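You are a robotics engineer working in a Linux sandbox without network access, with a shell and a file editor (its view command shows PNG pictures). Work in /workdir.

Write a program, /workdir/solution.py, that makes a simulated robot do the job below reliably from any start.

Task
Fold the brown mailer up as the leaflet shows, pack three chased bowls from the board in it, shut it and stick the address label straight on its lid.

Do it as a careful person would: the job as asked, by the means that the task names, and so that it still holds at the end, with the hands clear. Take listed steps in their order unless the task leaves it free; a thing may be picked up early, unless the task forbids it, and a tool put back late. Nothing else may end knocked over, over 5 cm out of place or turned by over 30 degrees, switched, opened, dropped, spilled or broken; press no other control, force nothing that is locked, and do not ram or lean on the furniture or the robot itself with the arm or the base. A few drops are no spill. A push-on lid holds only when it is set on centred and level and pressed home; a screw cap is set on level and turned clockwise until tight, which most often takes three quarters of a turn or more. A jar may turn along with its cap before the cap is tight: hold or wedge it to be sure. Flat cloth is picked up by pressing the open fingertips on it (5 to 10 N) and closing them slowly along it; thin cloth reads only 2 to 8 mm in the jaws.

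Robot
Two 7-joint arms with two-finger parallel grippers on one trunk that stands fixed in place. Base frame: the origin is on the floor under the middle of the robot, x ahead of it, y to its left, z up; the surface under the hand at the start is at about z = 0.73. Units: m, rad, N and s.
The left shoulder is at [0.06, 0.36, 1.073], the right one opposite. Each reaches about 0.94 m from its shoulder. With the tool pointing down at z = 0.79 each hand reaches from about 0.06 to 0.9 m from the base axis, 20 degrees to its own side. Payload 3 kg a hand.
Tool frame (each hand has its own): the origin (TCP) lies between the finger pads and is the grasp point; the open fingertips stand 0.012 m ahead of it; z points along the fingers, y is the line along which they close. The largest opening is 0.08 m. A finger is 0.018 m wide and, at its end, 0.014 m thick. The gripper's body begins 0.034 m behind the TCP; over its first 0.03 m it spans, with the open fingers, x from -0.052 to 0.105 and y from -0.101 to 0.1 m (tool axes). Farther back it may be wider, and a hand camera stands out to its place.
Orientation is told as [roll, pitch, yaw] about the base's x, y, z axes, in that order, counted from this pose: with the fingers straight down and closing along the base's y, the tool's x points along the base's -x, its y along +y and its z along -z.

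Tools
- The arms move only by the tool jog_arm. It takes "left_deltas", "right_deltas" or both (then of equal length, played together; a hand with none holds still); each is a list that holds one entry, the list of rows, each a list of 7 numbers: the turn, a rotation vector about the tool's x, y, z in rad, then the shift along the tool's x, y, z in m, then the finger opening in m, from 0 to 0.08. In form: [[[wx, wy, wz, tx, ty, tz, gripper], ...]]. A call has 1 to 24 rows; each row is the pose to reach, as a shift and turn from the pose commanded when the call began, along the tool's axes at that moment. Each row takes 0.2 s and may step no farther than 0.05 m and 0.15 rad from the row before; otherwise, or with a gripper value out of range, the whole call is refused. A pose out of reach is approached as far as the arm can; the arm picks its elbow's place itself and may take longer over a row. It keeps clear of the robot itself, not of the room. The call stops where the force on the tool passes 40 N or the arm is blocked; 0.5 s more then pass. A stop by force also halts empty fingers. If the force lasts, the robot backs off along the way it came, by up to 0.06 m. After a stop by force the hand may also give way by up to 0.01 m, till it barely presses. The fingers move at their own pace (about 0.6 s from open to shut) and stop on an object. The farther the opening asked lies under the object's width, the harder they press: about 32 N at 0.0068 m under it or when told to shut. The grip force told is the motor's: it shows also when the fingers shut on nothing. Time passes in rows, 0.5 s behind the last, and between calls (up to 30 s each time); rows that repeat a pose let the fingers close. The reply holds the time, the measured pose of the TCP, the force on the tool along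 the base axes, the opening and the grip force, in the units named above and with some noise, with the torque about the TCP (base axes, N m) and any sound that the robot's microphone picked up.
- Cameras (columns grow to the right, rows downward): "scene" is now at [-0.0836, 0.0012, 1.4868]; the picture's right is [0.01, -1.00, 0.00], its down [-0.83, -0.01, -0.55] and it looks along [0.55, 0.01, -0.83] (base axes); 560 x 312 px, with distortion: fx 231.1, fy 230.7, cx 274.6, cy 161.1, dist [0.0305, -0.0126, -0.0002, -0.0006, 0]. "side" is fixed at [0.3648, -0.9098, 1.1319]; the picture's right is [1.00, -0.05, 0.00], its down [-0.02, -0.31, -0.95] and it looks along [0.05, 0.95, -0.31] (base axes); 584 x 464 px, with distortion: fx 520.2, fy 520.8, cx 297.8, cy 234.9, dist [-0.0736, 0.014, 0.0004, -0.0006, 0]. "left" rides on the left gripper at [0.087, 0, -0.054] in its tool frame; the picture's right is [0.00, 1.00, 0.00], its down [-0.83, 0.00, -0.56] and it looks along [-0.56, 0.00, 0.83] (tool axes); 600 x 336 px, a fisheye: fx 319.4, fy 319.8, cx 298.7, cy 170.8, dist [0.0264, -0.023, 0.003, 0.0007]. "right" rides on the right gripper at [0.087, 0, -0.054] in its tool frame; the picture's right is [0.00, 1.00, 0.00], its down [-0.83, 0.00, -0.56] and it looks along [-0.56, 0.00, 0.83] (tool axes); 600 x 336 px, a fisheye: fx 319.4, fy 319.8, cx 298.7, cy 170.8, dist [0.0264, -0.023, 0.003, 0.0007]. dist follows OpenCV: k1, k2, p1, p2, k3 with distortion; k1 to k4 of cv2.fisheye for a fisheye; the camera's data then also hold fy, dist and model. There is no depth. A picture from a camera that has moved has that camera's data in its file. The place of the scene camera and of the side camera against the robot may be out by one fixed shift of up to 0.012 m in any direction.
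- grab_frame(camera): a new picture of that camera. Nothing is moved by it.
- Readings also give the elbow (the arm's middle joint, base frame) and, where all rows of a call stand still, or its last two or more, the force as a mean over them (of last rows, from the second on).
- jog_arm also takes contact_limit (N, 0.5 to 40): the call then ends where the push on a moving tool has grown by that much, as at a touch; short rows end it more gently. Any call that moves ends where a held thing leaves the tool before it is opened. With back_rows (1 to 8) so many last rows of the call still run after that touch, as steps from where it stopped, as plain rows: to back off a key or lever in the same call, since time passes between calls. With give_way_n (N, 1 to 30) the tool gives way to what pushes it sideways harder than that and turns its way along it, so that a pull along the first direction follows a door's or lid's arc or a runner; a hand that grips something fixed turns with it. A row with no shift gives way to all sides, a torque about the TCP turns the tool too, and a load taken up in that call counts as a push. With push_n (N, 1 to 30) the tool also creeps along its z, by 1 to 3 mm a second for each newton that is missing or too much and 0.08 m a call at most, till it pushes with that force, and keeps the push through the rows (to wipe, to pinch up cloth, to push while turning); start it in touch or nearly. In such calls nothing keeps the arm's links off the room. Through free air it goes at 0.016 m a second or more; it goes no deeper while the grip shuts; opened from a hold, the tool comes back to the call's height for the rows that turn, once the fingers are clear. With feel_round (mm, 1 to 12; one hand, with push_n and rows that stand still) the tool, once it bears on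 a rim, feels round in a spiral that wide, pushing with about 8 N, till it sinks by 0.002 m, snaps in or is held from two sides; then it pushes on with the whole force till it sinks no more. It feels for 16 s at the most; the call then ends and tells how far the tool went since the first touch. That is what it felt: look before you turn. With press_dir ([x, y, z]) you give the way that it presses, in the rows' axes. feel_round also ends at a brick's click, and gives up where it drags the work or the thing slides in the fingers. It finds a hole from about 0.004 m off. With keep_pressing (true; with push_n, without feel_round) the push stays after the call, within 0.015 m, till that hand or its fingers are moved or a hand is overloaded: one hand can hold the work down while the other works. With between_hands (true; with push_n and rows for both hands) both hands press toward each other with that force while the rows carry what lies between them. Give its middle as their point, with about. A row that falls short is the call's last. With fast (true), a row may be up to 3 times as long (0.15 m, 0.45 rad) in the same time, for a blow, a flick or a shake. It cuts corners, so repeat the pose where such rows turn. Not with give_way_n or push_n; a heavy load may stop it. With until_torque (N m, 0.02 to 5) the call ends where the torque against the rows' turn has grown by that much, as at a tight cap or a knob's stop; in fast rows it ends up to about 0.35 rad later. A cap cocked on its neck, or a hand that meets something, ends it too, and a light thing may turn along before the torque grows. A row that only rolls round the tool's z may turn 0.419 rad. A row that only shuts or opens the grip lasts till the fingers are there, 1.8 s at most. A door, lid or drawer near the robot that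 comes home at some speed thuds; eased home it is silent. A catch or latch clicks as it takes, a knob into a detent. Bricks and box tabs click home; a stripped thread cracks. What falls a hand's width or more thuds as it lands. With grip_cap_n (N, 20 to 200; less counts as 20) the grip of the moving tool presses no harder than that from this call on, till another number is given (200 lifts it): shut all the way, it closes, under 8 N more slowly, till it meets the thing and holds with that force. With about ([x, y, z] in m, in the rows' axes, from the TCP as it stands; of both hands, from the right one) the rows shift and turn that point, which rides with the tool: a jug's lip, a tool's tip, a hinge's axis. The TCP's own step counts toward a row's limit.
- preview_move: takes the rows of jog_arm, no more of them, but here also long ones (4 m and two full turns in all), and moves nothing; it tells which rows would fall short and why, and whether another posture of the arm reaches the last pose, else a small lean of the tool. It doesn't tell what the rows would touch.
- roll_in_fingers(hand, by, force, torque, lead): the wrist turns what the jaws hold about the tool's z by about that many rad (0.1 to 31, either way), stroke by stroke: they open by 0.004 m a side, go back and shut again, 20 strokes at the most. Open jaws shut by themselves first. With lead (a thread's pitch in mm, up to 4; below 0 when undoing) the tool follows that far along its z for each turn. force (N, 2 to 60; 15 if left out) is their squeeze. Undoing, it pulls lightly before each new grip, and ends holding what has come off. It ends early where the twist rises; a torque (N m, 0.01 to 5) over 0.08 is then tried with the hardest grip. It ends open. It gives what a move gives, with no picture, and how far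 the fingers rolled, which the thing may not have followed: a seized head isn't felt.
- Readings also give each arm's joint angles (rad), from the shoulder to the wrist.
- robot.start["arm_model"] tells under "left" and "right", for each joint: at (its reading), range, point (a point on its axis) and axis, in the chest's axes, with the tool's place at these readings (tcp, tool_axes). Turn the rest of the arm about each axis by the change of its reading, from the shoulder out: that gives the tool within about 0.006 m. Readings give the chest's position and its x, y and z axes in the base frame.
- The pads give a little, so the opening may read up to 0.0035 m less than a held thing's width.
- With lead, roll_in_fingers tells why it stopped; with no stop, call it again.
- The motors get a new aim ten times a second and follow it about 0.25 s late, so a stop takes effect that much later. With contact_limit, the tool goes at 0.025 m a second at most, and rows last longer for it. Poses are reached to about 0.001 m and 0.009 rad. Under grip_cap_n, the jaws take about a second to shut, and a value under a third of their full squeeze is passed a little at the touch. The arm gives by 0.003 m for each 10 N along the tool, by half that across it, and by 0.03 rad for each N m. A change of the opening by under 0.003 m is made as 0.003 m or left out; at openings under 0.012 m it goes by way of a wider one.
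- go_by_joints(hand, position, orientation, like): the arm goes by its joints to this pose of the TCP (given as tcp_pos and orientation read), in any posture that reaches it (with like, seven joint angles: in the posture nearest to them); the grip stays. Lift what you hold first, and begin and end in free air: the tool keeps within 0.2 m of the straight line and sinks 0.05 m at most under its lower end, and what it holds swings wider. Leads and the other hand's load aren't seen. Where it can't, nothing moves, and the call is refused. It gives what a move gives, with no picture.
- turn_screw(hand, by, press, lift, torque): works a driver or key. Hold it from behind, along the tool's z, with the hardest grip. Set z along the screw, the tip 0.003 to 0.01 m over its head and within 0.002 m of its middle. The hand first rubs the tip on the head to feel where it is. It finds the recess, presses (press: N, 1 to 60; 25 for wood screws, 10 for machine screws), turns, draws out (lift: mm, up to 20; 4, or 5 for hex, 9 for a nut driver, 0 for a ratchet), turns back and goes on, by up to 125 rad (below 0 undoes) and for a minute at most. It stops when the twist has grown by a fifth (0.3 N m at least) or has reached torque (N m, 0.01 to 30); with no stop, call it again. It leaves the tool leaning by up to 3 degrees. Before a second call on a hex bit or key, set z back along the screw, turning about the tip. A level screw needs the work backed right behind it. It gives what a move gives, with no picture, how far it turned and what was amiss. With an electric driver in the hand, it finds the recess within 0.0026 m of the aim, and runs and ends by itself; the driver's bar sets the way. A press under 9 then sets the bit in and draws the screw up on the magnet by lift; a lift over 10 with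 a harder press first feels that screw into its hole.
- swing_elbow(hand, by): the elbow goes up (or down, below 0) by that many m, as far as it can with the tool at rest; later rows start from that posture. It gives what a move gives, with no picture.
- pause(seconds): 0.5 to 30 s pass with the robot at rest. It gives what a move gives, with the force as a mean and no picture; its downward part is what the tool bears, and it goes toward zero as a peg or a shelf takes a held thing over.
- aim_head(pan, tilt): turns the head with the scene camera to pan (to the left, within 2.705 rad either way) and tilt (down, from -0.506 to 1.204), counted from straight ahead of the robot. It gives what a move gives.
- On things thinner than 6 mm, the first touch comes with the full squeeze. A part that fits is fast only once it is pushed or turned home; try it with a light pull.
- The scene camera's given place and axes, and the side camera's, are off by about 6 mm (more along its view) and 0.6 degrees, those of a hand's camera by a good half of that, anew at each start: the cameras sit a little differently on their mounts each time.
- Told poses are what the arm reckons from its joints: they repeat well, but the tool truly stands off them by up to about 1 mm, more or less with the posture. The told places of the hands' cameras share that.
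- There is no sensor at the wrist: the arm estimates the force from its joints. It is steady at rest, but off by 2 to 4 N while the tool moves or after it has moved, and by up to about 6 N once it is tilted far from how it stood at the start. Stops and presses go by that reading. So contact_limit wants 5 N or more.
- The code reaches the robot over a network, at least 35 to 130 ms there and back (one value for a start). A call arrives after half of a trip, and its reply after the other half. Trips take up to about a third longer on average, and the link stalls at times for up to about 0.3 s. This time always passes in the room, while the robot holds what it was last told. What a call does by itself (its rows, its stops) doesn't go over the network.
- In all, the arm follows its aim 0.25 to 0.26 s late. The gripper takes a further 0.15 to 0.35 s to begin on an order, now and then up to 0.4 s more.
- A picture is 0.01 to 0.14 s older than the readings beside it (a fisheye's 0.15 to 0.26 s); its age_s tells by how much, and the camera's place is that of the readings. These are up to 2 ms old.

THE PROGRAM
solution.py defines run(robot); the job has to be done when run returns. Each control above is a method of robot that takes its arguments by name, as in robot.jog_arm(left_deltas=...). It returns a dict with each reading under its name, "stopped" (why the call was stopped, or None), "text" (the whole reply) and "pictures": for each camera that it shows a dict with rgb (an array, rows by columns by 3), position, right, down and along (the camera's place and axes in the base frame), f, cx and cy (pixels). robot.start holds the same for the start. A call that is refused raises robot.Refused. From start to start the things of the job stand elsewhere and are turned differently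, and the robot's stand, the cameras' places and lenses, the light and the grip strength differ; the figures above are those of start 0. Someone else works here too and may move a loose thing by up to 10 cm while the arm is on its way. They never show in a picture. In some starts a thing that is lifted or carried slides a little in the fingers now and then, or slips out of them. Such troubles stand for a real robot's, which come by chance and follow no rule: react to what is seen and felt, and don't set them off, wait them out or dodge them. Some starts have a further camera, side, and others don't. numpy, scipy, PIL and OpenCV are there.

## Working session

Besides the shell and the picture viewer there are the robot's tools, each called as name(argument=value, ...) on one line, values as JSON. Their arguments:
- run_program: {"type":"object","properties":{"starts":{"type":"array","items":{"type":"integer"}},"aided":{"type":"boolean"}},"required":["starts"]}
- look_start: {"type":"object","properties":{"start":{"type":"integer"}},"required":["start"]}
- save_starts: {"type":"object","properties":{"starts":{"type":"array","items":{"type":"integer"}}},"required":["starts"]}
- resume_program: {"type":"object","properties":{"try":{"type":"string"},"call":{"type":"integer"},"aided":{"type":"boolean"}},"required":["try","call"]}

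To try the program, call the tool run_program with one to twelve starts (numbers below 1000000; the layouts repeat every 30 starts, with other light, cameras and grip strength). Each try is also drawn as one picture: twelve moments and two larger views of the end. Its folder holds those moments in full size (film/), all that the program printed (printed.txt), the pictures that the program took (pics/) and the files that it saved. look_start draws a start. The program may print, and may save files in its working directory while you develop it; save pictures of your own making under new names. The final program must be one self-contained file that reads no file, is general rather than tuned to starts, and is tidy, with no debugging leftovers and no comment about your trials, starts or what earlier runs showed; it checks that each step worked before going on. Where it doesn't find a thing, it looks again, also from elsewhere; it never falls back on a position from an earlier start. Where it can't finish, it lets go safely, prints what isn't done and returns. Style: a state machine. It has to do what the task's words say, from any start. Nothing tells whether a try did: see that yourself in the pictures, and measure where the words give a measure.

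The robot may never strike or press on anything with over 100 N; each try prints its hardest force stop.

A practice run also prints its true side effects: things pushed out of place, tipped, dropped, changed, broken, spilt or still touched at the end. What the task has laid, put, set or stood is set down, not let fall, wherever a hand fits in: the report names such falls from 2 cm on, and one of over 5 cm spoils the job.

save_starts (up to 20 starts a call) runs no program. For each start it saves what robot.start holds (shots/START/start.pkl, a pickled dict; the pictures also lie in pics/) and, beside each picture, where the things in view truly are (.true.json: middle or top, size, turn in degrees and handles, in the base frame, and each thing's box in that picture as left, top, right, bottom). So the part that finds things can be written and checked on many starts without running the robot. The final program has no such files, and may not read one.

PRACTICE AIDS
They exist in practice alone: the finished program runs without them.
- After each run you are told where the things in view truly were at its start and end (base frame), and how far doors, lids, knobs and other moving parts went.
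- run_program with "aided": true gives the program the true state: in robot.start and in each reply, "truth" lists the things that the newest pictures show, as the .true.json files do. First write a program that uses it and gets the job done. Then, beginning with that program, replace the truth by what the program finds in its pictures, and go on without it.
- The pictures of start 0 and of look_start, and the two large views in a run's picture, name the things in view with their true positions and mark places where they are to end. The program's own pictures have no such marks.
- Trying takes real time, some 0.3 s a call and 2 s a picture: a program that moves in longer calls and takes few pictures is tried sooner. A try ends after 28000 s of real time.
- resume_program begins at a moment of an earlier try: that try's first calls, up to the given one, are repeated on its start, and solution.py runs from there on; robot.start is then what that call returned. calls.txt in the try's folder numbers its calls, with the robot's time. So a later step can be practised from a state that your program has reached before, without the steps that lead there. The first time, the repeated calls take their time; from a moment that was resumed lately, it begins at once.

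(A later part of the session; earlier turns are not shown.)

```bash
cd /workdir; cat src/b_arms.py
```

```text
# ---------------------------------------------------------------- the arms

TABLE = Pose((0, 0, 730), turn(EZ, -90))    # the working frame, as the robot's base sees it
TO_TABLE = TABLE.inverse()
UPSIDE_DOWN = np.diag([-1.0, 1.0, -1.0])    # the tool's axes where its orientation reads zero
UPPER_ARM = 2
SHOULDER, WRIST = vec(360, 60, 343), vec(0, 0, -207)
STRAY = 30.0                    # mm by which a move by the joints may leave the straight line
ROW_SHIFT, ROW_TURN, ROWS = 48.0, 8.4, 24
GENTLE = 3.0                    # mm a row for coming into touch
OVERLOAD, SLIPPED = "passed its limit", "left the tool"
MID_HEADING = -52.0             # the middle of the wrist's range


class Failed(Exception):
    """A step did not work out."""


def lean_and_heading(side, R):
    """Splits a hand's axes into a lean (rotation vector) and a heading within the wrist's range."""
    axis = np.cross(EZ, -R[:, 2])
    size = np.linalg.norm(axis)
    lean = axis * np.arctan2(size, -R[2, 2]) / max(size, 1e-9)
    camera = Rotation.from_rotvec(-lean).apply(R[:, 0])
    heading = np.degrees(np.arctan2(camera[1], side * camera[0]))
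    return lean, MID_HEADING + wrap(heading - MID_HEADING)


def between(side, a, b, shares):
    """Poses on the way from a to b that keep the wrist within its range."""
    (lean_a, heading_a), (lean_b, heading_b) = lean_and_heading(side, a.R), lean_and_heading(side, b.R)
    return [Pose(a.p + s * (b.p - a.p),
                 Rotation.from_rotvec(lean_a + s * (lean_b - lean_a)).as_matrix()
                 @ attitude(side, heading_a + s * (heading_b - heading_a))) for s in shares]


def clear_of_shoulder(side, point):
    """The point, moved ahead if need be so that the elbow does not fold up to its stop."""
    x, y, z = point
    return vec(x, max(y, SHOULDER[1] + np.sqrt(max(340 ** 2 - (side * x - SHOULDER[0]) ** 2, 240 ** 2))), z)


def turn_size(a, b):
    return np.degrees(Rotation.from_matrix(a.R.T @ b.R).magnitude())


class Hand:
    """What one hand was last told (aim, opening) and what it last reported."""

    def __init__(self, side, start):
        self.side, self.name = side, HAND[side]
        self.model = {key: np.array(value) for key, value in start["arm_model"][self.name].items()
                      if key in ("at", "range", "point", "axis", "tcp", "tool_axes")}
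        self.chest = TO_TABLE @ Pose(1000 * np.array(start["chest position"]))
        self.limits = self.model["range"].T + [[0.12], [-0.12]]
        self.read(start)
        self.aim, self.opening = self.pose, min(self.width, 80.0)

    def read(self, reply):
        R = Rotation.from_euler("xyz", reply[f"{self.name}_orientation"]).as_matrix() @ UPSIDE_DOWN
        self.pose = TO_TABLE @ Pose(1000 * np.array(reply[f"{self.name}_tcp_pos"]), R)
        self.force = TO_TABLE.R @ reply[f"{self.name}_contact_force"]
        self.width = 1000 * reply[f"{self.name}_gripper_width"]
        self.joints = np.array(reply[f"{self.name}_joint angles"])

    def linkage(self, joints):
        """The joints' places and the tool's pose at these joint angles."""
        pose, points = self.chest, []
        for point, axis, angle in zip(1000 * self.model["point"], self.model["axis"], joints - self.model["at"]):
            points.append(pose(point))
            pose = pose @ hinge(point, axis / np.linalg.norm(axis), np.degrees(angle))
        return np.array(points), pose @ Pose(1000 * self.model["tcp"], self.model["tool_axes"].T)

    def swivel(self, joints):
        """How far the elbow is swung outward about the line from shoulder to wrist."""
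        shoulder, elbow, wrist = self.linkage(joints)[0][1::2]
        level = np.cross(wrist - shoulder, EZ)
        up = np.cross(level, wrist - shoulder) / np.linalg.norm(wrist - shoulder)
        return np.degrees(np.arctan2(self.side * level @ (elbow - shoulder), up @ (elbow - shoulder)))

    def solve(self, pose, joints, misposture):
        """Joint angles near `joints` that put the tool at `pose` and keep `misposture` small."""
        def misfit(joints):
            tool = self.linkage(joints)[1]
            twist = Rotation.from_matrix(tool.R @ pose.R.T).as_rotvec()
            return np.hstack([tool.p - pose.p, 300 * twist, misposture(joints)])

        return optimize.least_squares(misfit, np.clip(joints, *self.limits), bounds=self.limits, ftol=1e-4).x

    def postures(self, pose, elbow):
        """Joint angles on the way from an upright tool, with the arm in an upright plane, to the pose
        with the elbow swung out by `elbow`; the wrist stays where it is."""
        lean, heading = lean_and_heading(self.side, pose.R)
        upright = place(pose(WRIST), attitude(self.side, heading), WRIST)
        bearing = np.arctan2(SHOULDER[0] - self.side * upright.p[0], upright.p[1] - SHOULDER[1])
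        joints = [bearing, 0.2, 0, 2.2, 0, 0.9, bearing - np.radians(heading + 90)]
        postures = [self.solve(upright, joints, lambda joints: 2 * joints[UPPER_ARM])]
        shares = steps(0, 1, 12 / max(abs(elbow), np.degrees(np.linalg.norm(lean)), 1))
        for share, tilted in zip(shares, between(self.side, upright, pose, shares)):
            def misposture(joints):
                return 0.05 * (self.swivel(joints) - share * elbow) if elbow else 2 * joints[UPPER_ARM]

            postures.append(self.solve(place(pose(WRIST), tilted.R, WRIST), postures[-1], misposture))
        return postures

    def route(self, first, last, splits=3):
        """Postures up to `last` that keep the tool near the straight line from where `first` has it."""
        joints = (first + last) / 2
        middle = between(self.side, self.linkage(first)[1], self.linkage(last)[1], [0.5])[0]
        stray = self.linkage(joints)[1]
        if not splits or np.linalg.norm(stray.p - middle.p) + turn_size(stray, middle) < STRAY:
            return [last]
        joints = self.solve(middle, joints, lambda other: 3 * (other - joints))
        return self.route(first, joints, splits - 1) + self.route(joints, last, splits - 1)

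    def row(self, pose, opening):
        step = self.aim.inverse() @ pose
        return [*map(float, Rotation.from_matrix(step.R).as_rotvec()), *map(float, step.p / 1000), opening / 1000]


class Arms:
    """Moves the hands along lists of poses; a number in such a list sets the finger opening."""

    def __init__(self, robot):
        self.robot = robot
        self.hands = {side: Hand(side, robot.start) for side in HAND}
        self.reply = robot.start

    def __getitem__(self, side):
        return self.hands[side]

    def read(self, reply):
        self.reply = reply
        for hand in self.hands.values():
            hand.read(reply)
        return reply

    def rows(self, paths, pace):
        """Cuts the paths into rows; the hands pass their n-th poses together."""
        legs = {}
        for side, path in paths.items():
            pose, opening, legs[side] = self[side].aim, self[side].opening, []
            for item in path:
                if isinstance(item, Pose):
                    legs[side].append((pose, item, opening))
                    pose = item
                else:
                    opening = float(item)
            if not path or not isinstance(path[-1], Pose):
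                legs[side].append((pose, pose, opening))
        rows = {side: [] for side in paths}
        for n in range(max(map(len, legs.values()))):
            now = {side: leg[n] if n < len(leg) else (leg[-1][1], *leg[-1][1:]) for side, leg in legs.items()}
            count = 1
            for side, (a, b, _) in now.items():
                way = between(side, a, b, np.linspace(0, 1, 9))
                turned = 8 * max(map(turn_size, way, way[1:]))
                count = max(count, np.linalg.norm(b.p - a.p) / pace, turned / ROW_TURN)
            for side, (a, b, opening) in now.items():
                rows[side] += [(pose, opening) for pose in between(side, a, b, steps(0, 1, 1 / count))]
        return rows

    def jog(self, rows, **options):
        """One call of the robot; tells how many rows it played, and why if not all."""
        deltas = {f"{HAND[side]}_deltas": [[self[side].row(*row) for row in rows[side]]] for side in rows}
        reply = self.read(self.robot.jog_arm(**deltas, **options))
        short = re.search("out of reach.*", reply["text"])
        trouble = reply["stopped"] or (short and short[0])
        for side in rows:
            self[side].aim, self[side].opening = rows[side][-1]
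        if not trouble:
            return ROWS, None
        for side in HAND if OVERLOAD in trouble else rows:
            self[side].aim = self[side].pose
        row = re.search(r"row (\d+)", trouble)
        return int(row[1]) - 1 if row else 0, trouble

    def work(self, paths, pace=10.0, carrying=False, **options):
        """Plays the paths at `pace` mm a row at most. The hands may be in touch with something.
        A stop by a jolt, or by card that yields in the fingers, is taken up again."""
        rows, setbacks = self.rows(paths, pace), 0
        resting = {side: [self[side].aim] for side in HAND if side not in paths}
        while any(rows.values()):
            played, trouble = self.jog({side: rows[side][:ROWS] for side in rows}, **options)
            rows = {side: rows[side][max(played - bool(trouble), 0):] for side in rows}
            if trouble:
                setbacks += 1
                if setbacks > 3 or not (OVERLOAD in trouble or (SLIPPED in trouble and not carrying)):
                    raise Failed(trouble)
                if resting and OVERLOAD in trouble:
                    self.jog(self.first_rows(resting))
                again = self.first_rows({side: [rows[side][0][1], rows[side][0][0]] for side in rows}, whole=True)
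                rows = {side: again[side] + rows[side][1:] for side in rows}

    def first_rows(self, paths, whole=False):
        return {side: rows if whole else rows[:ROWS] for side, rows in self.rows(paths, GENTLE).items()}

    def go(self, paths, pace=ROW_SHIFT, **options):
        """A move that ends in free air, where the readings tell what the aims truly are."""
        self.work(paths, pace, **options)
        for side in paths:
            self[side].aim = self[side].pose

    def ease(self, *sides):
        """Takes the pressure off hands that press on something, without letting them slide."""
        self.work({side: [self[side].pose, self[side].pose.shifted(0, 0, 4)] for side in sides}, GENTLE)

    def travel(self, side, pose, elbow=0):
        """A move through free air by the joints, which leaves the arm in a known posture."""
        hand = self[side]
        last = hand.postures(pose, elbow)[-1]
        if np.abs(last - hand.joints).max() < 0.03:
            return self.go({side: [pose]})
        for joints in hand.route(hand.joints, last):
            goal = TABLE @ hand.linkage(joints)[1]
            orientation = Rotation.from_matrix(goal.R @ UPSIDE_DOWN).as_euler("xyz")
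            reply = self.read(self.robot.go_by_joints(hand=hand.name, position=(goal.p / 1000).tolist(),
                                                      orientation=orientation.tolist(), like=joints.tolist()))
            hand.aim = hand.pose
            if reply["stopped"]:
                raise Failed(reply["stopped"])

    def grip(self, side, opening, **options):
        self.work({side: [opening]}, **options)

    def wait(self, seconds):
        self.read(self.robot.pause(seconds=seconds))
```

```bash
cd /workdir; cat src/c_moves.py src/d_layout.py
```

```text
# ---------------------------------------------------------------- where a hand stands, in the mailer's frame

SIDE_CHAIN = ("outer", "top", "inner")
BOXED = {"front": 90, "back": 90,
         **{part(side, name): 90 for side in HAND for name in ("front ear", "back ear", *SIDE_CHAIN)}}
RIM = WALL_HEIGHT + CARD        # height of the finished walls and of the shut lid
FRONT_CORNER, BACK_CORNER = (-9, 0, TIP), (9, 0, TIP)   # edges of the shut fingertips

LABEL_LEAN = 48.0               # the held label stands this far off upright

# Attitudes along a stroke: (crease angle, heading, lean, toward).
FRONT_STROKE = [(0, -90, 10, -90), (15, -90, 19, -90), (40, -90, 26, -80), (80, -90, 28, -62),
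                (125, -90, 26, -58), (150, -90, 19, -85)]
BACK_EAR_STROKE = [(-24, 8, 18, -5), (0, 0, 18, 0), (15, -20, 18, -15), (30, -40, 18, -20), (45, -50, 18, -20),
                   (80, -60, 18, -20), (100, -80, 22, -30), (115, -90, 24, -40), (135, -90, 24, -50),
                   (145, -90, 23, -65)]
FRONT_EAR_STROKE = [(-40, -150, 15, -90), (50, -150, 15, -90), (80, -135, 15, -90), (110, -120, 15, -90),
                    (130, -105, 12, -30), (150, -105, 15, 30)]


def springs_back_to(deepest):
    """The angle at which a crease comes to rest after it was folded to `deepest`."""
    return 0.616 * (deepest - 5)


def stroke_attitude(side, stroke, angle):
    at, heading, lean, toward = np.array(stroke, float).T
    heading, x, y = (np.interp(angle, at, values) for values in (heading, lean * cos(toward), lean * sin(toward)))
    return attitude(side, heading, np.hypot(x, y), np.degrees(np.arctan2(y, x)))


def against(point, normal, R):
    """The tool pose whose shut fingertips touch the plane through `point` from the side `normal`."""
    inward = R.T @ -normal
    reach = max((np.where(inward > 0, high, low) - (0, 0, TIP)) @ inward for low, high in hand_boxes(0)[:2])
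    return place(point + normal * reach, R)


def wall_point(wall, x, height, angle, off=0.0):
    """A point `off` mm off the outer face of the front or back wall, `height` from its crease."""
    way = -1 if wall == "front" else 1
    return fold({wall: angle})[wall]((x, way * (HALF_DEPTH + height), -off))


def front_lift(angle, gap=-4.0):
    """The left finger at the front wall: first its flank lifts the edge, then its tip pushes the face."""
    R = stroke_attitude(LEFT, FRONT_STROKE, angle)
    if angle < 62:
        height = FRONT_HEIGHT + gap * np.interp(angle, (35, 62), (1, 0.25))
        return place(wall_point("front", -28, height, angle), R, (-9, 0, TIP - np.interp(angle, (25, 62), (11, 6))))
    return place(wall_point("front", -28, np.interp(angle, (100, 160), (45.5, 37)), angle), R, FRONT_CORNER)


def front_press(angle):
    """The left fingertips flat on the free edge of the front wall."""
    edge = wall_point("front", -30, FRONT_HEIGHT, angle)
    return place(edge, attitude(LEFT, 0))


def front_pinch(side, x, angle, lean):
    upright = Pose((side * x, -HALF_DEPTH, MID + 41), attitude(side, 0, lean, 0))
    return hinge(vec(0, -HALF_DEPTH, MID), -EX, angle - 90) @ upright


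def back_lift(angle):
    """The right finger reaching in from the side under the tuck flap, while back wall and lid lie low."""
    point = wall_point("back", 68, 186, angle, np.interp(angle, (20, 90), (36.5, 14.5)))
    return place(point, attitude(RIGHT, -195, 45, 0))


def back_push(angle, height=198):
    R = attitude(RIGHT, -90, np.interp(angle, (90, 130, 150), (0, 25, 18)), 90)
    return place(wall_point("back", -10, height, angle), R, BACK_CORNER)


def back_ear_push(side, angles, angle):
    """Opening and pose of a hand that straddles the back ear and pushes it with one pad."""
    name = part(side, "back ear")
    ear, R = fold({**angles, name: angle})[name], stroke_attitude(side, BACK_EAR_STROKE, angle)
    opening, normal = np.interp(angle, (100, 136), (80, 52)), -ear.R[:, 2]
    inward = R.T @ -normal
    point = ear((side * np.interp(angle, (40, 136), (145, 150)), 81, 0))
    point = point + normal * (9 * abs(inward[0]) - 20 * min(inward[2], 0))
    return opening, place(point, R, (0, -np.sign(inward[1]) * opening / 2, TIP))


def front_ear_push(side, angles, angle):
    name = part(side, "front ear")
    ear = fold({**angles, name: angle})[name]
    return 0.0, against(ear((side * 143, -79, 0)), -ear.R[:, 2], stroke_attitude(side, FRONT_EAR_STROKE, angle))


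def side_point(side, chain, distance):
    """A point on the outer face of the inner wall, `distance` from the base along the card, and its normal."""
    wall = fold({part(side, name): angle for name, angle in zip(SIDE_CHAIN, chain)})[part(side, "inner")]
    return wall((side * (HALF_WIDTH + distance), -5, 0)), -wall.R[:, 2]


def side_lift(side, angle):
    """The finger under the unfolded side: first at its free edge, then on its face."""
    R = attitude(side, -180, np.interp(angle, (20, 40, 60), (22, 30, 36)), np.interp(angle, (30, 60), (0, -35)))
    y = np.interp(angle, (25, 55), (0, -15))
    if angle <= 50:
        return place(side_point(side, (angle, 0, 0), 111.3)[0] + (0, y, -20), R)
    point, normal = side_point(side, (angle, 0, 0), 96)
    return against(point + (0, y, 0), normal, R)


def straddle(side, x, z, opening):
    """A hand astride the side wall, with the pad of its inner finger `x` from the middle."""
    return place((side * (x + opening / 2), -5, z), attitude(side, -90))


def lid_pinch(side, angle):
    """A hand that holds the back wall and the unfolded lid by the far end of the tuck flap."""
    return hinge(vec(0, HALF_DEPTH, MID), EX, angle - 90) @ Pose((side * 35, HALF_DEPTH, MID + 203), attitude(side, 0, 15))


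def tuck_pinch(angle):
    flat = hinge(vec(0, TUCK_Y, MID), -EX, 90) @ Pose((-40, TUCK_Y, MID + 30), attitude(LEFT, 0))
    return fold({**BOXED, "tuck": angle})["tuck"] @ flat


def tuck_push(angle, opening=30):
    point = fold({**BOXED, "tuck": angle})["tuck"]((-40, TUCK_Y + np.interp(angle, (85, 95, 125), (40, 26, 33)), 0))
    return place(point + (0, np.interp(angle, (85, 95), (14, 0)) + opening / 2, 0), attitude(LEFT, 0))


def wing_push(side, angle):
    name = part(side, "wing")
    wing = fold({**BOXED, name: angle})[name]
    R = attitude(side, -180, 62, np.interp(angle, (0, 90, 150), (10, 0, -22)))
    return against(wing((side * (WING_X + 33), LID_Y + 42, 0)), -wing.R[:, 2], R)


def lid_push(angle):
    """The right fingertips flat on the lid's front crease; they bear on it to draw it off upright."""
    crease = fold({**BOXED, "lid": angle})["lid"]((0, TUCK_Y, MID))
    bearing = np.interp(angle, (15, 30), (3.5, 0))
    return place(crease + (0, np.interp(angle, (30, 90), (0, 5)), MID + 0.5 - bearing), attitude(RIGHT, 0))


def label_pinch(x, y, z):
    """The right hand coming from the left, with its pads in a plane that rises toward the robot
    and their leading corner at this point."""
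    return place((x, y, z), attitude(RIGHT, 0, LABEL_LEAN, -90) @ turn(EY, 58), FRONT_CORNER)


# ---------------------------------------------------------------- what stands where

BOARD, FEEDER = vec(70, 150), vec(60, 59)       # half sizes
LABEL, LABEL_HEIGHT = vec(30, 40), 75.0
FEEDER_BEHIND_LABEL = 43.0
BOWL_RADIUS, BOWL_HEIGHT, BOARD_HEIGHT = 27.0, 22.0, 10.0
ROBOT_FRONT = 185.0             # the robot's platform ends short of this
TABLE_ROOM = 440.0              # the table is clear this far from its front edge


def flat(x, y, yaw=0.0, z=0.0):
    return Pose((x, y, z), turn(EZ, yaw))


def along(outline, spacing):
    """Points along a closed outline, with the direction of the outline at each."""
    points, directions = [], []
    for a, b in zip(outline, np.roll(outline, -1, 0)):
        length = np.linalg.norm(b - a)
        if length > 0.5:
            count = max(round(length / spacing), 1)
            points += [a + (b - a) * (n + 0.5) / count for n in range(count)]
            directions += [(b - a) / length] * count
    return np.array(points), np.array(directions)


def rectangle(half):
    return np.array([(x * half[0], y * half[1], 0) for x, y in ((-1, -1), (1, -1), (1, 1), (-1, 1))])


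def distance_to(pose, half, points):
    """How far the points lie outside a rectangle, seen from above; below zero inside."""
    beyond = np.abs(pose.inverse()(points)[..., :2]) - half
    return np.linalg.norm(np.maximum(beyond, 0), axis=-1) + np.minimum(beyond.max(-1), 0)


class Layout:
    """What is known of the mailer and of the things around it, in the working frame."""

    def __init__(self):
        self.box, self.angles = Pose(), {name: 0.0 for name in PANELS}
        self.board = self.label = self.feeder = self.edge = None
        self.bowls = []
        self.surveyed = self.labelled = False

    def is_inside(self, bowl):
        return distance_to(self.box, (HALF_WIDTH, HALF_DEPTH), bowl) < -10

    def packed(self):
        return [bowl for bowl in self.bowls if self.is_inside(bowl)]

    def loose(self):
        return [bowl for bowl in self.bowls if not self.is_inside(bowl)]

    def moved_bowl(self, old, new):
        self.bowls[np.argmin([np.linalg.norm(bowl - old) for bowl in self.bowls])] = new

    def obstacles(self):
        bowls = [(flat(*bowl[:2]), vec(BOWL_RADIUS, BOWL_RADIUS)) for bowl in self.loose()]
        return [(self.board, BOARD), (self.feeder, FEEDER), (self.label, LABEL), *bowls]

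    def free_span(self, near, far):
        """From where to where the table is clear, from left to right, between these depths."""
        points = np.vstack([pose(along(rectangle(half), 10)[0]) for pose, half in self.obstacles()])
        x = points[:, 0] + np.sign(points[:, 0]) * 0.8 * np.abs(points[:, 1] - np.clip(points[:, 1], near, far))
        return x[x < 0].max(), x[x > 0].min()

    def free_way(self, goal):
        """Places of the flat blank on its way to `goal` that keep it off the other things."""
        rim = np.vstack([along(panel[3], 20)[0] for panel in PANELS.values()])
        pivot, first = vec(0, 40, 0), yaw_of(self.box)
        farthest = max(self.box(rim)[:, 1].max(), self.edge + TABLE_ROOM)

        def way(bulge):
            shares = np.linspace(0, 1, 13)[1:]
            return [Pose(self.box(pivot) + s * (goal(pivot) - self.box(pivot)) + 4 * s * (1 - s) * bulge,
                         turn(EZ, first + s * wrap(yaw_of(goal) - first))) @ Pose(-pivot) for s in shares]

        def cost(bulge):
            points = np.array([pose(rim) for pose in way(bulge)])
            gaps = [distance_to(pose, half, points).min(1) for pose, half in self.obstacles()]
            gaps += [points[..., 1].min(1) - max(ROBOT_FRONT, self.edge - 70), farthest - points[..., 1].max(1)]
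            return np.sum(np.maximum(18 - np.array(gaps), 0) ** 2) + 0.1 * np.linalg.norm(bulge)

        return way(min((vec(x, y, 0) for x in range(-75, 76, 25) for y in range(-50, 76, 25)), key=cost))
```

```bash
cd /workdir; sed -n 1,290p src/e_job.py
```

```text
# ---------------------------------------------------------------- the job

SAFE_HEIGHT = 235.0             # fingertips this high pass over the upright lid
BOWL_PLACES = [((34, -2), (50, 24)), ((-34, -2), (-50, 24)), ((0, -16), None)]    # set down at, pushed on to
LABEL_PLACE = (24, 0)
LABEL_HELD = 15.0
TRIES = 3
EL={'lifter':0,'front':25,'crease':20,'over':0}


class Job:
    def __init__(self, robot):
        self.arms = Arms(robot)
        self.scene = Scene(self.arms)
        self.angles = self.scene.angles
        self.go, self.travel = self.arms.go, self.arms.travel
        self.work, self.wait = self.arms.work, self.arms.wait

    # ---- the state machine

    def states(self):
        """Each state with what it does and whether that is done, in the leaflet's order."""
        scene, angles = self.scene, self.angles
        walled = self.is_rolled(LEFT)
        return [
            ("find the things", self.survey, scene.surveyed),
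            ("fold the front wall up", self.fold_front, walled or angles["front"] > 89),
            ("fold the back wall up", self.fold_back, walled or angles["back"] > 76),
            ("fold the left side", lambda: self.fold_side(LEFT), walled),
            ("fold the right side", lambda: self.fold_side(RIGHT), self.is_rolled(RIGHT)),
            ("pack the bowls", self.pack, len(scene.packed()) == 3),
            ("fold the tuck flap", self.fold_tuck, angles["tuck"] > 85),
            ("fold the left wing", lambda: self.fold_wing(LEFT), angles[part(LEFT, "wing")] > 82),
            ("fold the right wing", lambda: self.fold_wing(RIGHT), angles[part(RIGHT, "wing")] > 82),
            ("shut the lid", self.shut, angles["lid"] > 85),
            ("stick the label on", self.stick_label, scene.labelled),
        ]

    def run(self):
        tries = {}
        while left := [(name, action) for name, action, done in self.states() if not done]:
            name, action = left[0]
            tries[name] = tries.get(name, 0) + 1
            if tries[name] > TRIES:
                print("Not done:", "; ".join(name for name, _ in left))
                break
            print(f"{name}, try {tries[name]}")
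            try:
                action()
            except Failed as trouble:
                print(f"Could not {name}: {trouble}")
                raise
        self.rest(RIGHT, LEFT)

    def is_rolled(self, side):
        return all(abs(self.angles[part(side, name)] - 90) < 12 for name in SIDE_CHAIN)

    # ---- getting about

    @property
    def box(self):
        return self.scene.box

    def at(self, point, R):
        return self.box @ place(point, R)

    def outward(self, pose, side, x, y, z):
        """The pose shifted along the mailer's axes, x toward this side."""
        return pose.shifted(*self.box.R @ (side * x, y, z))

    def perch(self, side):
        """Where a hand waits and looks at the mailer from."""
        x, y, _ = clear_of_shoulder(side, self.box.p + (side * 160, -110, 0))
        return place((x, y, SAFE_HEIGHT), attitude(side, np.degrees(np.arctan2(y - self.box.p[1] - 40, 160))))

    def rest(self, *sides):
        for side in sides:
            self.travel(side, self.perch(side))

    def look(self, *sides):
        self.rest(*sides)
        self.scene.follow(*sides)

    def survey(self):
        self.scene.find_blank()
        x, y, _ = self.box((0, 40, 0))
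        for heading, dx, dy, z in ((-90, 210, -150, 270), (0, 150, -60, 200)):
            self.go({side: [80, place(clear_of_shoulder(side, (x + side * dx, y + dy, z)), attitude(side, heading))]
                     for side in HAND})
            self.scene.remember(LEFT, RIGHT)
        self.rest(LEFT, RIGHT)
        self.scene.remember(LEFT, RIGHT)
        self.scene.take_stock()

    def station(self, y, left_room, right_room, behind=80):
        """A square place for the mailer at depth y, near the middle, with this room to either side."""
        low, high = self.scene.free_span(y - 80, y + behind)
        low, high = low + left_room, high - right_room
        return Pose((np.clip(0, low, high) if low < high else (low + high) / 2, y, 0))

    def depth(self, nearest, farthest):
        """The handiest depth for the mailer within these distances from the table's edge."""
        return np.clip(500, self.scene.edge + nearest, self.scene.edge + farthest)

    # ---- moving and holding the mailer

    def slide(self, goal):
        """Slides the flat blank over the table under two fingertips."""
        way = self.scene.free_way(goal)
        grip = Pose((0, 20, 0), turn(EZ, -yaw_of(self.box) / 2))

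        def hands(boxes, *heights):
            return {side: [0] + [box @ grip @ place((side * 90, 0, z), attitude(side, 0))
                                 for box in boxes for z in heights] for side in HAND}

        self.go(hands([self.box], 110, 14))
        self.work(hands([self.box], -1), GENTLE)
        self.work(hands(way, -1), 10)
        self.arms.ease(LEFT, RIGHT)
        self.scene.box = goal
        self.go(hands([goal], 60))
        self.look(LEFT, RIGHT)

    def pinch_front(self, side, x, lean, elbow=0):
        pose = self.box @ front_pinch(side, x, self.angles["front"], lean)
        self.travel(side, pose @ Pose((0, 0, -75)), elbow)
        self.go({side: [30, pose]}, 15)
        self.arms.grip(side, 0)
        if not 1 < self.arms[side].width < 6:
            raise Failed("the front wall is not in the fingers")

    def carry(self, side, goal):
        """Draws the mailer to `goal` with the hand that holds it."""
        now = self.arms[side].aim
        then = goal @ self.box.inverse() @ now
        self.work({side: [now.shifted(0, 0, 2), then.shifted(0, 0, 2), then]}, 15)
        self.scene.box = goal

    def bear_down(self, side, by):
        self.work({side: [self.arms[side].aim.shifted(0, 0, -by)]}, 2)

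    def let_go(self, side, opening=30):
        self.work({side: [self.arms[side].pose]}, 2)
        self.arms.grip(side, opening)
        self.go({side: [self.arms[side].aim @ Pose((0, 0, -65))]}, 30)

    def pin(self, side, pose, opening, elbow=0):
        """Presses the card on the table with the fingertips at `pose`."""
        self.travel(side, pose.shifted(0, 0, 80), elbow)
        self.go({side: [opening, pose.shifted(0, 0, 16)]}, 20)
        self.work({side: [pose]}, GENTLE)

    def hold_wall(self, side):
        pose = self.at((side * 99.8, -42, 32), attitude(side, -90))
        self.travel(side, pose.shifted(0, 0, 80))
        self.go({side: [40, pose]}, 16)
        self.arms.grip(side, 0)
        if not 6 < self.arms[side].width < 14:
            raise Failed("the side wall is not in the fingers")
        self.bear_down(side, 4)

    # ---- front and back wall

    def fold_front(self):
        if self.angles["front"] < 80:
            self.bring_to_edge()
            self.lift_front()
        self.crease_front(156)

    def bring_to_edge(self):
        """Squares the blank with its front wall over the table's edge, where a finger gets under it."""
        goal = self.station(self.scene.edge + 88, 232, 232)
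        for _ in range(TRIES):
            off = goal.inverse() @ self.box
            if abs(off.p[0]) < 12 and abs(off.p[1]) < 3.5 and abs(yaw_of(off)) < 3:
                return
            self.slide(goal)
        raise Failed("the blank does not slide into place")

    def lift_front(self):
        def lifter(first, last):
            return [self.box @ front_lift(angle) for angle in steps(first, last, 5)]

        holder, start = self.at((40, 4, -2), attitude(RIGHT, 90, 17, 90)), self.box @ front_lift(0, 8)
        self.pin(RIGHT, holder, 50, EL['front'])
        self.travel(LEFT, start.shifted(0, 0, 70), EL['lifter'])
        self.go({LEFT: [0, start]}, 12)
        self.work({LEFT: [self.box @ front_lift(0)]}, 2)
        self.work({LEFT: lifter(0, 132)}, 6)
        self.arms.ease(RIGHT)
        self.go({RIGHT: [holder.shifted(0, 0, 14), holder.shifted(20, 25, 32), holder.shifted(70, 50, 92)]}, 20)
        self.work({LEFT: lifter(132, 165)}, 4)
        self.wait(3)
        end = self.box @ front_lift(145)
        self.go({LEFT: [end, end.shifted(0, -5, 20), end.shifted(0, -15, 50), end.shifted(0, -15, 110)]}, 12)
        self.angles["front"] = springs_back_to(148)
        self.look(LEFT, RIGHT)

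    def crease_front(self, deepest):
        """Presses the upright front wall over by its edge, so that it springs back to square."""
        def presser(angle, bearing=3.0):
            return (self.box @ front_press(angle)).shifted(0, 0, -bearing)

        first, hand = self.angles["front"], self.arms[LEFT]
        self.travel(LEFT, presser(first, -50))
        self.go({LEFT: [0, presser(first, -8)]}, 10)
        self.work({LEFT: [presser(first)]}, 2)
        self.work({LEFT: [presser(angle) for angle in steps(first, deepest, 5)]}, 5)
        for _ in range(3):
            self.wait(1)
            self.bear_down(LEFT, np.clip(hand.pose.p[2] - presser(deepest, 0).p[2], -3, 6))
        self.wait(3)
        self.work({LEFT: [presser(angle, 1) for angle in steps(deepest, 110, 6)]}, 6)
        self.go({LEFT: [presser(98, -10), presser(95, -50)]}, 12)
        self.angles["front"] = springs_back_to(deepest)
        self.look(LEFT, RIGHT)

    def fold_back(self):
        if self.angles["back"] < 15:
            self.crease_back()
        if self.angles["back"] < 45:
            self.lift_back()
        self.push_back_over()

    def crease_back(self):
        """Tips the base up about the pinned back wall; let down again, it lifts the lid off the table."""
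        front, holder = self.angles["front"], self.at((70, 100, -2), attitude(RIGHT, 90, 15, 45))

        def tipped(first, last):
            return [self.box @ hinge(vec(0, HALF_DEPTH, MID), -EX, angle) @ front_pinch(LEFT, 70, front - min(angle, 10), 15)
                    for angle in steps(first, last, 4)]

        self.pinch_front(LEFT, 70, 15)
        self.pin(RIGHT, holder, 0, EL['crease'])
        self.work({LEFT: tipped(0, 60)})
        self.wait(3)
        self.work({LEFT: tipped(60, 30)})
        self.arms.ease(RIGHT)
        self.go({RIGHT: [holder.shifted(10, 10, 42), holder.shifted(90, 10, 110)]}, 25)
        self.travel(RIGHT, self.at((270, 60, 200), attitude(RIGHT, 0)))
        self.work({LEFT: tipped(30, 0)})
        self.angles["back"] = 22
        self.carry(LEFT, self.station(self.depth(45, 165), 232, 232, 220))
        self.let_go(LEFT)
        self.look(LEFT, RIGHT)

    def lift_back(self):
        def lifter(first, last):
            return [self.box @ back_lift(angle) for angle in steps(first, last, 6)]

        first, holder = self.angles["back"], self.at((-30, -22, -3), attitude(LEFT, -90, 8, -90))
        start = self.box @ back_lift(first - 3)
        self.travel(RIGHT, start.shifted(130, -20, 110))
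        self.pin(LEFT, holder, 70)
        self.go({RIGHT: [0, start.shifted(50, 0, 50), start]}, 25)
        self.work({RIGHT: lifter(first, 100)}, 20)
        self.wait(3)
        self.work({RIGHT: lifter(100, 40)}, 25)
        self.angles["back"] = 54
        self.arms.ease(LEFT)
        self.go({LEFT: [holder.shifted(0, 0, 80)], RIGHT: [self.arms[RIGHT].aim.shifted(150, -20, 60)]}, 25)
        self.look(LEFT, RIGHT)

    def push_back_over(self):
        def pusher(first, last, *height):
            return [self.box @ back_push(angle, *height) for angle in steps(first, last, 5)]

        first, holder = self.angles["back"], self.at((-198, 0, -4), attitude(LEFT, 0))
        start = (self.box @ back_push(first, 215)).shifted(0, 10, -22)
        self.pin(LEFT, holder, 50, EL['over'])
        self.travel(RIGHT, self.outward(start, RIGHT, 170, -30, 50))
        self.go({RIGHT: [0, self.outward(start, RIGHT, 120, 0, 0), start]})
        self.work({RIGHT: pusher(first, 132)}, 20)
        self.work({RIGHT: [self.box @ back_push(132, 60), self.box @ back_push(134, 46)]}, 12)
        self.work({RIGHT: pusher(134, 158, 46)}, 4)
        self.wait(6)
        self.work({RIGHT: [self.box @ back_push(132, 46), self.box @ back_push(130)] + pusher(130, 78)}, 20)
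        self.angles["back"] = 86
        self.arms.ease(LEFT)
        self.go({RIGHT: [self.arms[RIGHT].aim.shifted(0, 10, 60)], LEFT: [holder.shifted(0, 0, 110)]})
        self.go({RIGHT: [self.at((200, 30, 260), attitude(RIGHT, -90))]})
        self.look(LEFT, RIGHT)

    # ---- ears and side walls

    def fold_side(self, side):
        first = side == LEFT
        self.pinch_front(-side, *((82, 22, 21) if first else (72, 28, 0)))
```

```bash
cd /workdir; sed -n 290,520p src/e_job.py; cat dev/truth.py dev/dev2.py dev/mk2 dev/dry.py dev/lg.py
```

```text
        self.pinch_front(-side, *((82, 22, 21) if first else (72, 28, 0)))
        room = (240, 232) if first else (125, 315)
        self.carry(-side, self.station(self.depth(65, 260), *room))
        self.bear_down(-side, 6)
        self.look(side)
        self.fold_ear(side, "back ear", back_ear_push, (-23, 136, 66), [(50, -5, 120), (18, 0, 50)], (20, -10, 70))
        self.fold_ear(side, "front ear", front_ear_push, (-45, 145, 72), [(0, 0, 70)], (25, -10, 70))
        self.lift_side(side, 48 if first else 36)
        if first:
            self.let_go(-side)
            self.look(side)
            self.hold_lid(-side)
        self.look(side)
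        self.roll_side(side)
        if not first:
            self.bear_down(-side, -6)
            self.rest(side)
            self.carry(-side, self.station(self.depth(65, 260), 220, 240))
        self.let_go(-side)
        self.go({-side: [self.outward(self.arms[-side].aim, -side, 0, -50, 0)]})
        self.angles["back"] = self.angles["front"] = 90
        self.look(LEFT, RIGHT)

    def fold_ear(self, side, name, push, stroke, way_in, way_out):
        def pusher(first, last, size):
            poses = [push(side, self.angles, angle) for angle in steps(first, last, size)]
            return [item for opening, pose in poses for item in (opening, self.box @ pose)]

        first, deepest, last = stroke
        opening, start = push(side, self.angles, first)
        start = self.box @ start
        way_in = [self.outward(start, side, *shift) for shift in way_in]
        self.travel(side, way_in[0], 22 if (side, name) == (RIGHT, "back ear") else 0)
        self.go({side: [opening, *way_in, start]}, 20)
        self.work({side: pusher(first, deepest, 10)}, 10)
        self.wait(3)
        self.work({side: pusher(deepest, last, 12)}, 14)
        self.angles[part(side, name)] = springs_back_to(deepest - 8)
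        self.go({side: [self.outward(self.arms[side].aim, side, *way_out)]}, 30)

    def lift_side(self, side, tilt):
        """The holding hand lifts the mailer, so that a finger gets under the side and raises it."""
        def lifter(first, last, size):
            return [self.box @ side_lift(side, angle) for angle in steps(first, last, size)]

        holder, start = self.arms[-side].aim, self.at((side * 218, -3, 15), attitude(side, -180, 20))
        self.travel(side, self.outward(start, side, 35, -20, 90))
        self.go({side: [0, self.outward(start, side, 12, 0, 40)]})
        self.work({-side: [holder.shifted(0, 0, tilt)]}, 6)
        self.go({side: [self.outward(start, side, 12, 0, 0), start]}, 15)
        self.work({-side: [holder], side: [self.box @ side_lift(side, 20)]}, 4)
        self.work({side: lifter(20, 50, 6) + lifter(50, 92, 6)}, 10)
        self.wait(2)
        self.work({side: lifter(92, 52, 10) + lifter(52, 38, 14)}, 20)
        self.angles[part(side, "outer")] = 40
        self.go({side: [self.outward(self.arms[side].aim, side, 22, 0, 50)]}, 20)

    def hold_lid(self, side):
        """Holds the back wall square, and the mailer down, by the end of the tuck flap."""
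        first, now = self.angles["back"], self.arms[side].aim
        pose = self.box @ lid_pinch(side, first)
        above = pose @ Pose((0, 0, -45))
        self.go({side: [70, now.shifted(0, 0, above.p[2] - now.p[2]), above, pose]}, 30)
        self.arms.grip(side, 0)
        if not 1 < self.arms[side].width < 6:
            raise Failed("the tuck flap is not in the fingers")
        self.work({side: [(self.box @ lid_pinch(side, angle)).shifted(0, 0, -4)
                          for angle in (first, *steps(first, 93, 3))]}, 4)
        self.angles["back"] = 92

    def roll_side(self, side):
        """Rolls the inner wall over the ears, squeezes it against the outer one and presses its tabs home."""
        def astride(x, z, opening=56):
            return self.box @ straddle(side, x, z, opening)

        def raised(angle):
            x, _, z = side_point(side, (angle, 0, 0), 111.3)[0]
            return astride(side * x + 14, z - 17)

        def bent(angle):
            x, _, z = side_point(side, (90, angle, 0), WALL_HEIGHT + np.interp(angle, (0, 90), (40, 46)))[0]
            return astride(side * x + 14, z)

        def on_top(z):
            return self.at((side * 99.5, -5, z), attitude(side, -90))

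        self.travel(side, raised(38).shifted(0, 0, 70))
        self.go({side: [56, raised(38)]}, 16)
        self.work({side: [*map(raised, steps(38, 90, 6)), *map(bent, steps(0, 92, 8))]}, 8)
        self.wait(2)
        self.work({side: [astride(64, 42), 42, astride(63, 40, 42), astride(63, 13, 42)]}, 4)
        for opening in (30, 20, 12):
            self.work({side: [opening, astride(105 - opening, 13, opening)]}, GENTLE)
            self.wait(0.5)
        self.work({side: [astride(94, 2, 12)]}, GENTLE)
        self.arms.grip(side, 0)
        self.wait(1)
        self.work({side: [astride(94, 13, 12)]}, GENTLE)
        self.arms.grip(side, 26)
        self.angles.update({part(side, name): 90 for name in ("front ear", "back ear", *SIDE_CHAIN)})
        self.go({side: [astride(94, 72, 12)]}, 20)
        self.go({side: [0, on_top(68)]})
        self.wait(0.5)
        self.work({side: [on_top(56)]}, 4)
        self.work({side: [on_top(44)]}, 2)
        self.wait(1)
        self.work({side: [on_top(56)]}, GENTLE)
        self.go({side: [on_top(100)]}, 20)

    # ---- the bowls

    def pack(self):
        self.travel(RIGHT, place((320, self.box.p[1], SAFE_HEIGHT), attitude(RIGHT, -45)))
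        while (count := len(self.scene.packed())) < 3:
            self.pack_bowl(*BOWL_PLACES[count])

    def pack_bowl(self, spot, corner):
        R = attitude(LEFT, -90)

        def inside(x, y, z):
            return self.at((x, y, z), R)

        def above(z):
            return place((*bowl[:2], z), R)

        bowl = min(self.scene.loose(), key=lambda p: p[1])
        self.travel(LEFT, above(150).shifted(0, -20, 0))
        self.arms.grip(LEFT, 80)
        bowl = self.scene.find_bowl(LEFT, bowl)
        self.go({LEFT: [above(60)]})
        self.go({LEFT: [above(bowl[2])]}, 20)
        self.arms.grip(LEFT, 0)
        if not 46 < self.arms[LEFT].width < 58:
            raise Failed("no bowl is in the fingers")
        x, y = spot
        abreast = place((min(bowl[0], self.box.p[0] - 240), self.box((0, y, 0))[1], 54), R)
        self.work({LEFT: [above(54), abreast, inside(-160, y, 54), inside(-150, y, 80), inside(x, y, 80),
                          inside(x, y, 22)]}, 35, carrying=True)
        self.work({LEFT: [inside(x, y, 13)]}, GENTLE)
        self.arms.grip(LEFT, 62)
        self.go({LEFT: [inside(x, y, 45)]}, 20)
        if corner:
            self.go({LEFT: [24, inside(x, y, 46), inside(x, y - 40, 45), inside(x, y - 40, 14)]}, 15)
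            self.work({LEFT: [inside(x, y - 30, 14), inside(corner[0], corner[1] - 33, 14)]}, 6)
            self.go({LEFT: [inside(corner[0], corner[1] - 40, 14)]}, 6)
        self.go({LEFT: [80 if not corner else 24, inside(x, -30, 110)]})
        self.scene.moved_bowl(bowl, self.box((*(corner or spot), 14)))
        self.look(LEFT)

    # ---- tuck flap, wings and lid

    def fold_tuck(self):
        def pinched(first, last, size):
            return [self.box @ tuck_pinch(angle) for angle in steps(first, last, size)]

        self.hold_wall(RIGHT)
        pose = self.box @ tuck_pinch(0)
        self.travel(LEFT, pose.shifted(0, 0, 60))
        self.go({LEFT: [40, pose]}, 15)
        self.arms.grip(LEFT, 0)
        self.work({LEFT: pinched(0, 62, 4)})
        self.wait(3)
        self.work({LEFT: pinched(62, 31, 6)})
        self.angles["tuck"] = 33
        self.arms.grip(LEFT, 30)
        self.go({LEFT: [self.arms[LEFT].aim @ Pose((0, 0, -45))]})
        start, squeeze = self.box @ tuck_push(18), self.at((-40, 57, 146), attitude(LEFT, 0))
        self.go({LEFT: [start.shifted(0, 0, 35), start]})
        self.work({LEFT: [self.box @ tuck_push(angle) for angle in steps(18, 135, 6)]}, 6)
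        self.work({LEFT: [0, squeeze]}, 2)
        self.wait(6)
        self.work({LEFT: [80, squeeze.shifted(0, -12, 0)]}, GENTLE)
        self.angles["tuck"] = 103
        self.go({LEFT: [squeeze.shifted(0, -14, 80)]}, 20)
        self.rest(LEFT)
        self.let_go(RIGHT, 40)
        self.look(LEFT, RIGHT)

    def fold_wing(self, side):
        def pusher(first, last, size):
            return [self.box @ wing_push(side, angle) for angle in steps(first, last, size)]

        start = self.box @ wing_push(side, -12)
        self.travel(side, self.outward(start, side, 80, -20, 90))
        self.hold_wall(-side)
        self.go({side: [0, self.outward(start, side, 40, 0, 20), start]}, 25)
        self.work({side: pusher(-12, 164, 8)}, 8)
        self.wait(6)
        self.work({side: pusher(164, 80, 12)}, 12)
        self.angles[part(side, "wing")] = 88
        self.go({side: [self.outward(self.arms[side].aim, side, 90, -30, 50)]})
        self.let_go(-side, 40)
        self.look(LEFT, RIGHT)

    def shut(self):
        start, home = self.box @ lid_push(self.angles["lid"]), self.box @ lid_push(90)
        self.travel(RIGHT, start.shifted(0, 0, 60))
        self.go({RIGHT: [0, start.shifted(0, 0, 12)]}, 10)
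        self.work({RIGHT: [start]}, GENTLE)
        self.work({RIGHT: [self.box @ lid_push(angle) for angle in steps(self.angles["lid"], 90, 3)]}, 6)
        self.bear_down(RIGHT, 7)
        self.wait(3)
        self.work({RIGHT: [home]}, GENTLE)
        self.angles["lid"] = 90
        self.go({RIGHT: [home.shifted(0, 0, 60)]}, 12)
        self.look(LEFT, RIGHT)

    # ---- the label

    def stick_label(self):
        self.travel(RIGHT, place(clear_of_shoulder(RIGHT, self.scene.label((-40, -20, 130))), attitude(RIGHT, -60)))
        self.scene.find_label(RIGHT)
        label = self.scene.label
        pinch = label @ label_pinch(-8, -25, 4)
        before = pinch.shifted(*label.R @ (0, -30, 30))
        self.travel(RIGHT, before.shifted(0, 0, 70), 20)
        self.go({RIGHT: [44, before]}, 15)
        self.go({RIGHT: [pinch]}, 8)
        self.arms.grip(RIGHT, 0)
        self.work({RIGHT: [pinch.shifted(*label.R @ (0, -14, 70))]}, 5)
        free = 80 - LABEL_HELD
        x, y = LABEL_PLACE
        touch = self.box @ label_pinch(x - 8, y + 40 - free * sin(LABEL_LEAN), RIM + free * cos(LABEL_LEAN))
        self.travel(LEFT, self.at((-260, 40, SAFE_HEIGHT), attitude(LEFT, 0)))
        self.travel(RIGHT, touch.shifted(0, 0, 50))
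        self.scene.follow(LEFT)
        self.scene.labelled = True


def run(robot):
    Job(robot).run()

# ---- dev: the scene from the truth
EDGES={(-1,546):416.5}
def tpose(t):
    p=TO_TABLE(1000*np.array(t['centre'])); return flat(p[0],p[1],t['yaw']+90,p[2])
class Scene(Layout):
    def __init__(s,arms):
        super().__init__(); s.arms=arms; s.robot=arms.robot; s.n=0; s.truth={}; s.note(s.robot.start)
    def note(s,r):
        o=[]
        for t in r.get('truth') or []:
            s.truth[t['name']]=t; n=t['name']
            if 'now' in t and n.startswith('brown'):
                k=TN[n[13:]]
                if abs(t['now']-s.angles[k])>2.5 or (k in('front','back','lid') and t['now']>1): o.append(short(n)+'=%.0f'%t['now'])
                s.angles[k]=t['now']
            elif n=='brown mailer':
                B=tpose(t); B.p[2]=0; d=s.box.inverse()@B; s.box=B; o.append(f"M={B.p[0]:.0f},{B.p[1]:.0f},y{yaw_of(B):.0f} d={d.p[0]:.0f},{d.p[1]:.0f},{yaw_of(d):.0f}"+(f" t{t['tilt']}" if t['tilt'] else ''))
            elif n=='board': s.board=tpose(t)
            elif n=='address label' and not s.surveyed: s.label=tpose(t); s.feeder=s.label@Pose((0,43,0))
            elif n=='chased bowl':
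                p=tpose(t).p
                d=[np.linalg.norm(p-b) for b in s.bowls]
                if len(s.bowls)<3 and (not d or min(d)>20): s.bowls.append(p)
                else: s.moved_bowl(p,p)
        return o
    def grab(s,*cams):
        o=[]; s.n+=1
        for c in cams:
            before=(s.box,dict(s.angles))
            g=s.robot.grab_frame(camera=c); o+=[x for x in s.note(g) if not (x.startswith('M=') and any(y.startswith('M=') for y in o)) and x not in o]
            if not DRY: pickle.dump({'picture':g['pictures'][c],'truth':g.get('truth'),'reply':{k:v for k,v in s.arms.reply.items() if k not in('pictures','truth')},'expected':(before[0].p,before[0].R,before[1])},open(f'p{s.n:02d}_{c}.pkl','wb'))
        if not DRY: print(f'   <{s.n} t={s.arms.reply["time"]:.0f}>',' '.join(o))
    def find_blank(s): s.arms.read(s.robot.aim_head(pan=0,tilt=0.9)); s.grab('scene')
    def remember(s,*sides): s.grab(*[HAND[k] for k in sides])
    def take_stock(s):
        s.edge=getattr(s.robot,'edge',None) or EDGES.get((round(s.box.p[0]),round(s.box.p[1])),s.box.p[1]-130); s.surveyed=True
    def follow(s,*sides): s.grab(*[HAND[k] for k in sides])
    def find_bowl(s,side,p):
        s.grab(HAND[side]); return min(s.bowls,key=lambda b:np.linalg.norm(b-p))
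    def find_label(s,side): s.grab(HAND[side])

# ---- dev helpers
import pickle
np.set_printoptions(precision=1,suppress=True,linewidth=200)
def short(n): return ''.join(w[0] for w in n[13:].split()).upper() if 'lid'!=n[13:] else 'LID'
TN={'front wall':'front','back wall':'back','lid':'lid','tuck flap':'tuck'}
for _s in HAND.values():
    TN.update({f'{_s} front ear':f'{_s} front ear',f'{_s} back ear':f'{_s} back ear',f'{_s} outer wall':f'{_s} outer',f'{_s} wall top':f'{_s} top',f'{_s} inner wall':f'{_s} inner',f'{_s} lid wing':f'{_s} wing'})
PRESET={}; LOG=[]
def reach(side,T):
    d=T.inverse()((side*360,60,343))+(0,0,207); return np.hypot(np.hypot(d[0],d[1])-88,d[2])
START=[None]
def fk(h,q,S=None):
    S=S or START[0]
    m=S['arm_model'][h]; R=np.eye(3); t=np.array(S['chest position'],float); P=[];A=[]
    for p,a,q0,qq in zip(m['point'],m['axis'],m['at'],q):
        p=np.array(p);a=np.array(a)/np.linalg.norm(a); P.append(R@p+t); A.append(R@a)
        r=Rotation.from_rotvec(a*(qq-q0)).as_matrix(); t=t+R@(p-r@p); R=R@r
    return np.array(P),np.array(A),R@np.array(m['tcp'])+t,R@np.array(m['tool_axes']).T
def caps(h,q):
    P,A,tcp,R=fk(h,q); W=P[5]; f=-A[4] if A[4]@(W-P[3])<0 else A[4]; n=A[5]*(-1 if h=='left' else 1); z=R[:,2]
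    c7=tcp-0.207*z
    return {'fork':(W+.085*n,W+.085*n-.13*f,.043),'fore':(W-.26*f,W-.17*f+.03*n,.055),'l6':(W-.01*n,W+.04*n,.048),'l6b':(W,c7,.045),'l7':(c7-.04*z,c7+.09*z,.045),'elbow':(P[3]-.06*A[3],P[3]+.06*A[3],.06)}
def segd(a,b,c,d):
    s=np.linspace(0,1,12)[:,None]; p=a+s*(b-a); u=d-c; t=np.clip((p-c)@u/(u@u),0,1)[:,None]; return np.linalg.norm(p-c-t*u,axis=1).min()
def gap(ql,qr):
    L,R=caps('left',ql),caps('right',qr)
    return min((round(1000*(segd(a,b,c,d)-r-s)),i,j) for i,(a,b,r) in L.items() for j,(c,d,s) in R.items())
DRY=False
import sys
def where():
    f=sys._getframe(); o=[]
    while f:
        if isinstance(f.f_locals.get('self'),Job) and f.f_code.co_name not in('run','<lambda>'): o.append(f'{f.f_code.co_name}:{f.f_lineno-f.f_code.co_firstlineno}'); job=f.f_locals['self']
        f=f.f_back
    return '<'.join(o[:2])
Arms0=Arms
class Arms(Arms0):
    def __init__(s,robot):
        START[0]=robot.start; super().__init__(robot)
    def read(s,r):
        super().read(r)
        if DRY: return r
        LOG.append({**{k:v for k,v in r.items() if k not in ('pictures','truth')},'where':where(),'aim':{k:(s[k].aim.p,s[k].aim.R) for k in HAND}}); pickle.dump(LOG,open('log.pkl','wb'))
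        g=gap(r['left_joint angles'],r['right_joint angles'])
        if g[0]<15: print('   gap',g,f"t={r['time']:.0f}",where())
        for l in s.reply['text'].split('\n'):
            if l and not l.startswith(('time','left_','right_','chest','head','left joints allow','right joints allow','stops so far')): print('   !!',l[:130],f"t={r['time']:.0f}",where())
        return r
    def sh(s,tag,*sides):
        o=f'[{tag}] t={s.reply["time"]:.0f}'
        for k in sides:
            h=s[k]; o+=f' {h.name[0]} tip={h.pose((0,0,TIP))} e={h.pose.p-h.aim.p} F={h.force} w={h.width:.1f}'
        print(o)
#!/bin/bash
cd /workdir; cat src/a_geo.py src/b_arms.py src/c_moves.py src/d_layout.py dev/dev2.py dev/truth.py src/e_job.py $(for f in "$@"; do echo dev/$f; done) > solution.py; python3 -c "import ast;ast.parse(open('solution.py').read())"
exec(open('/workdir/dev/dry0.py').read())
import io,contextlib
if os.environ.get('EL'): EL.update(eval(os.environ['EL']))
for arg in sys.argv[1].split(','):
    n,e=arg.split(':'); r=Fake(int(n),float(e),len(sys.argv)>2); r.job=Job(r)
    with contextlib.redirect_stdout(io.StringIO()) as out:
        try: r.job.run()
        except Failed as t: print('FAILED',t)
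    print(f'== {arg} t={r.st["time"]:.0f} calls={r.calls} swings={r.swings}',*[l for l in out.getvalue().split('\n') if l.startswith(('Not','FAIL'))])
    G={}
    for (kind,w),(v,x) in r.issues.items():
        if not ('card' in kind and v>-2.5): G.setdefault(kind,[]).append((v,x,w))
    for kind,L in G.items():
        seen={}
        for v,x,w in L:
            k=w.split('<')[0].split(':')[0]
            if k not in seen or v<seen[k][0]: seen[k]=(v,x,w)
        print('  '+kind+':',' | '.join(f'{v:.0f} {x} @{w}' for v,x,w in list(seen.values())[:5]),f'(+{len(seen)-5})'*(len(seen)>5))
import sys; sys.path.insert(0,'/workdir/dev')
from kin import *
np.set_printoptions(precision=2,suppress=True,linewidth=220)
L=pickle.load(open(f'/workdir/runs/{sys.argv[1]}/log.pkl','rb')); a,b=float(sys.argv[2]),float(sys.argv[3])
for r in L:
    if a<=r['time']<=b:
        print(f"{r['time']:.0f}",*[f"{h[0]} {np.array(r[h+'_tcp_pos'])*1000//1} F{np.round(r[h+'_contact_force'])} q{np.array(r[h+'_joint angles'])}" for h in ('left','right')],gap(r['left_joint angles'],r['right_joint angles']))
```

```bash
cd /workdir; sed -i "s/s.edge=getattr(s.robot,'edge',None) or EDGES/s.edge=s.robot.edge if DRY else EDGES/" dev/truth.py; dev/mk2
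```

```text
(no output)
```

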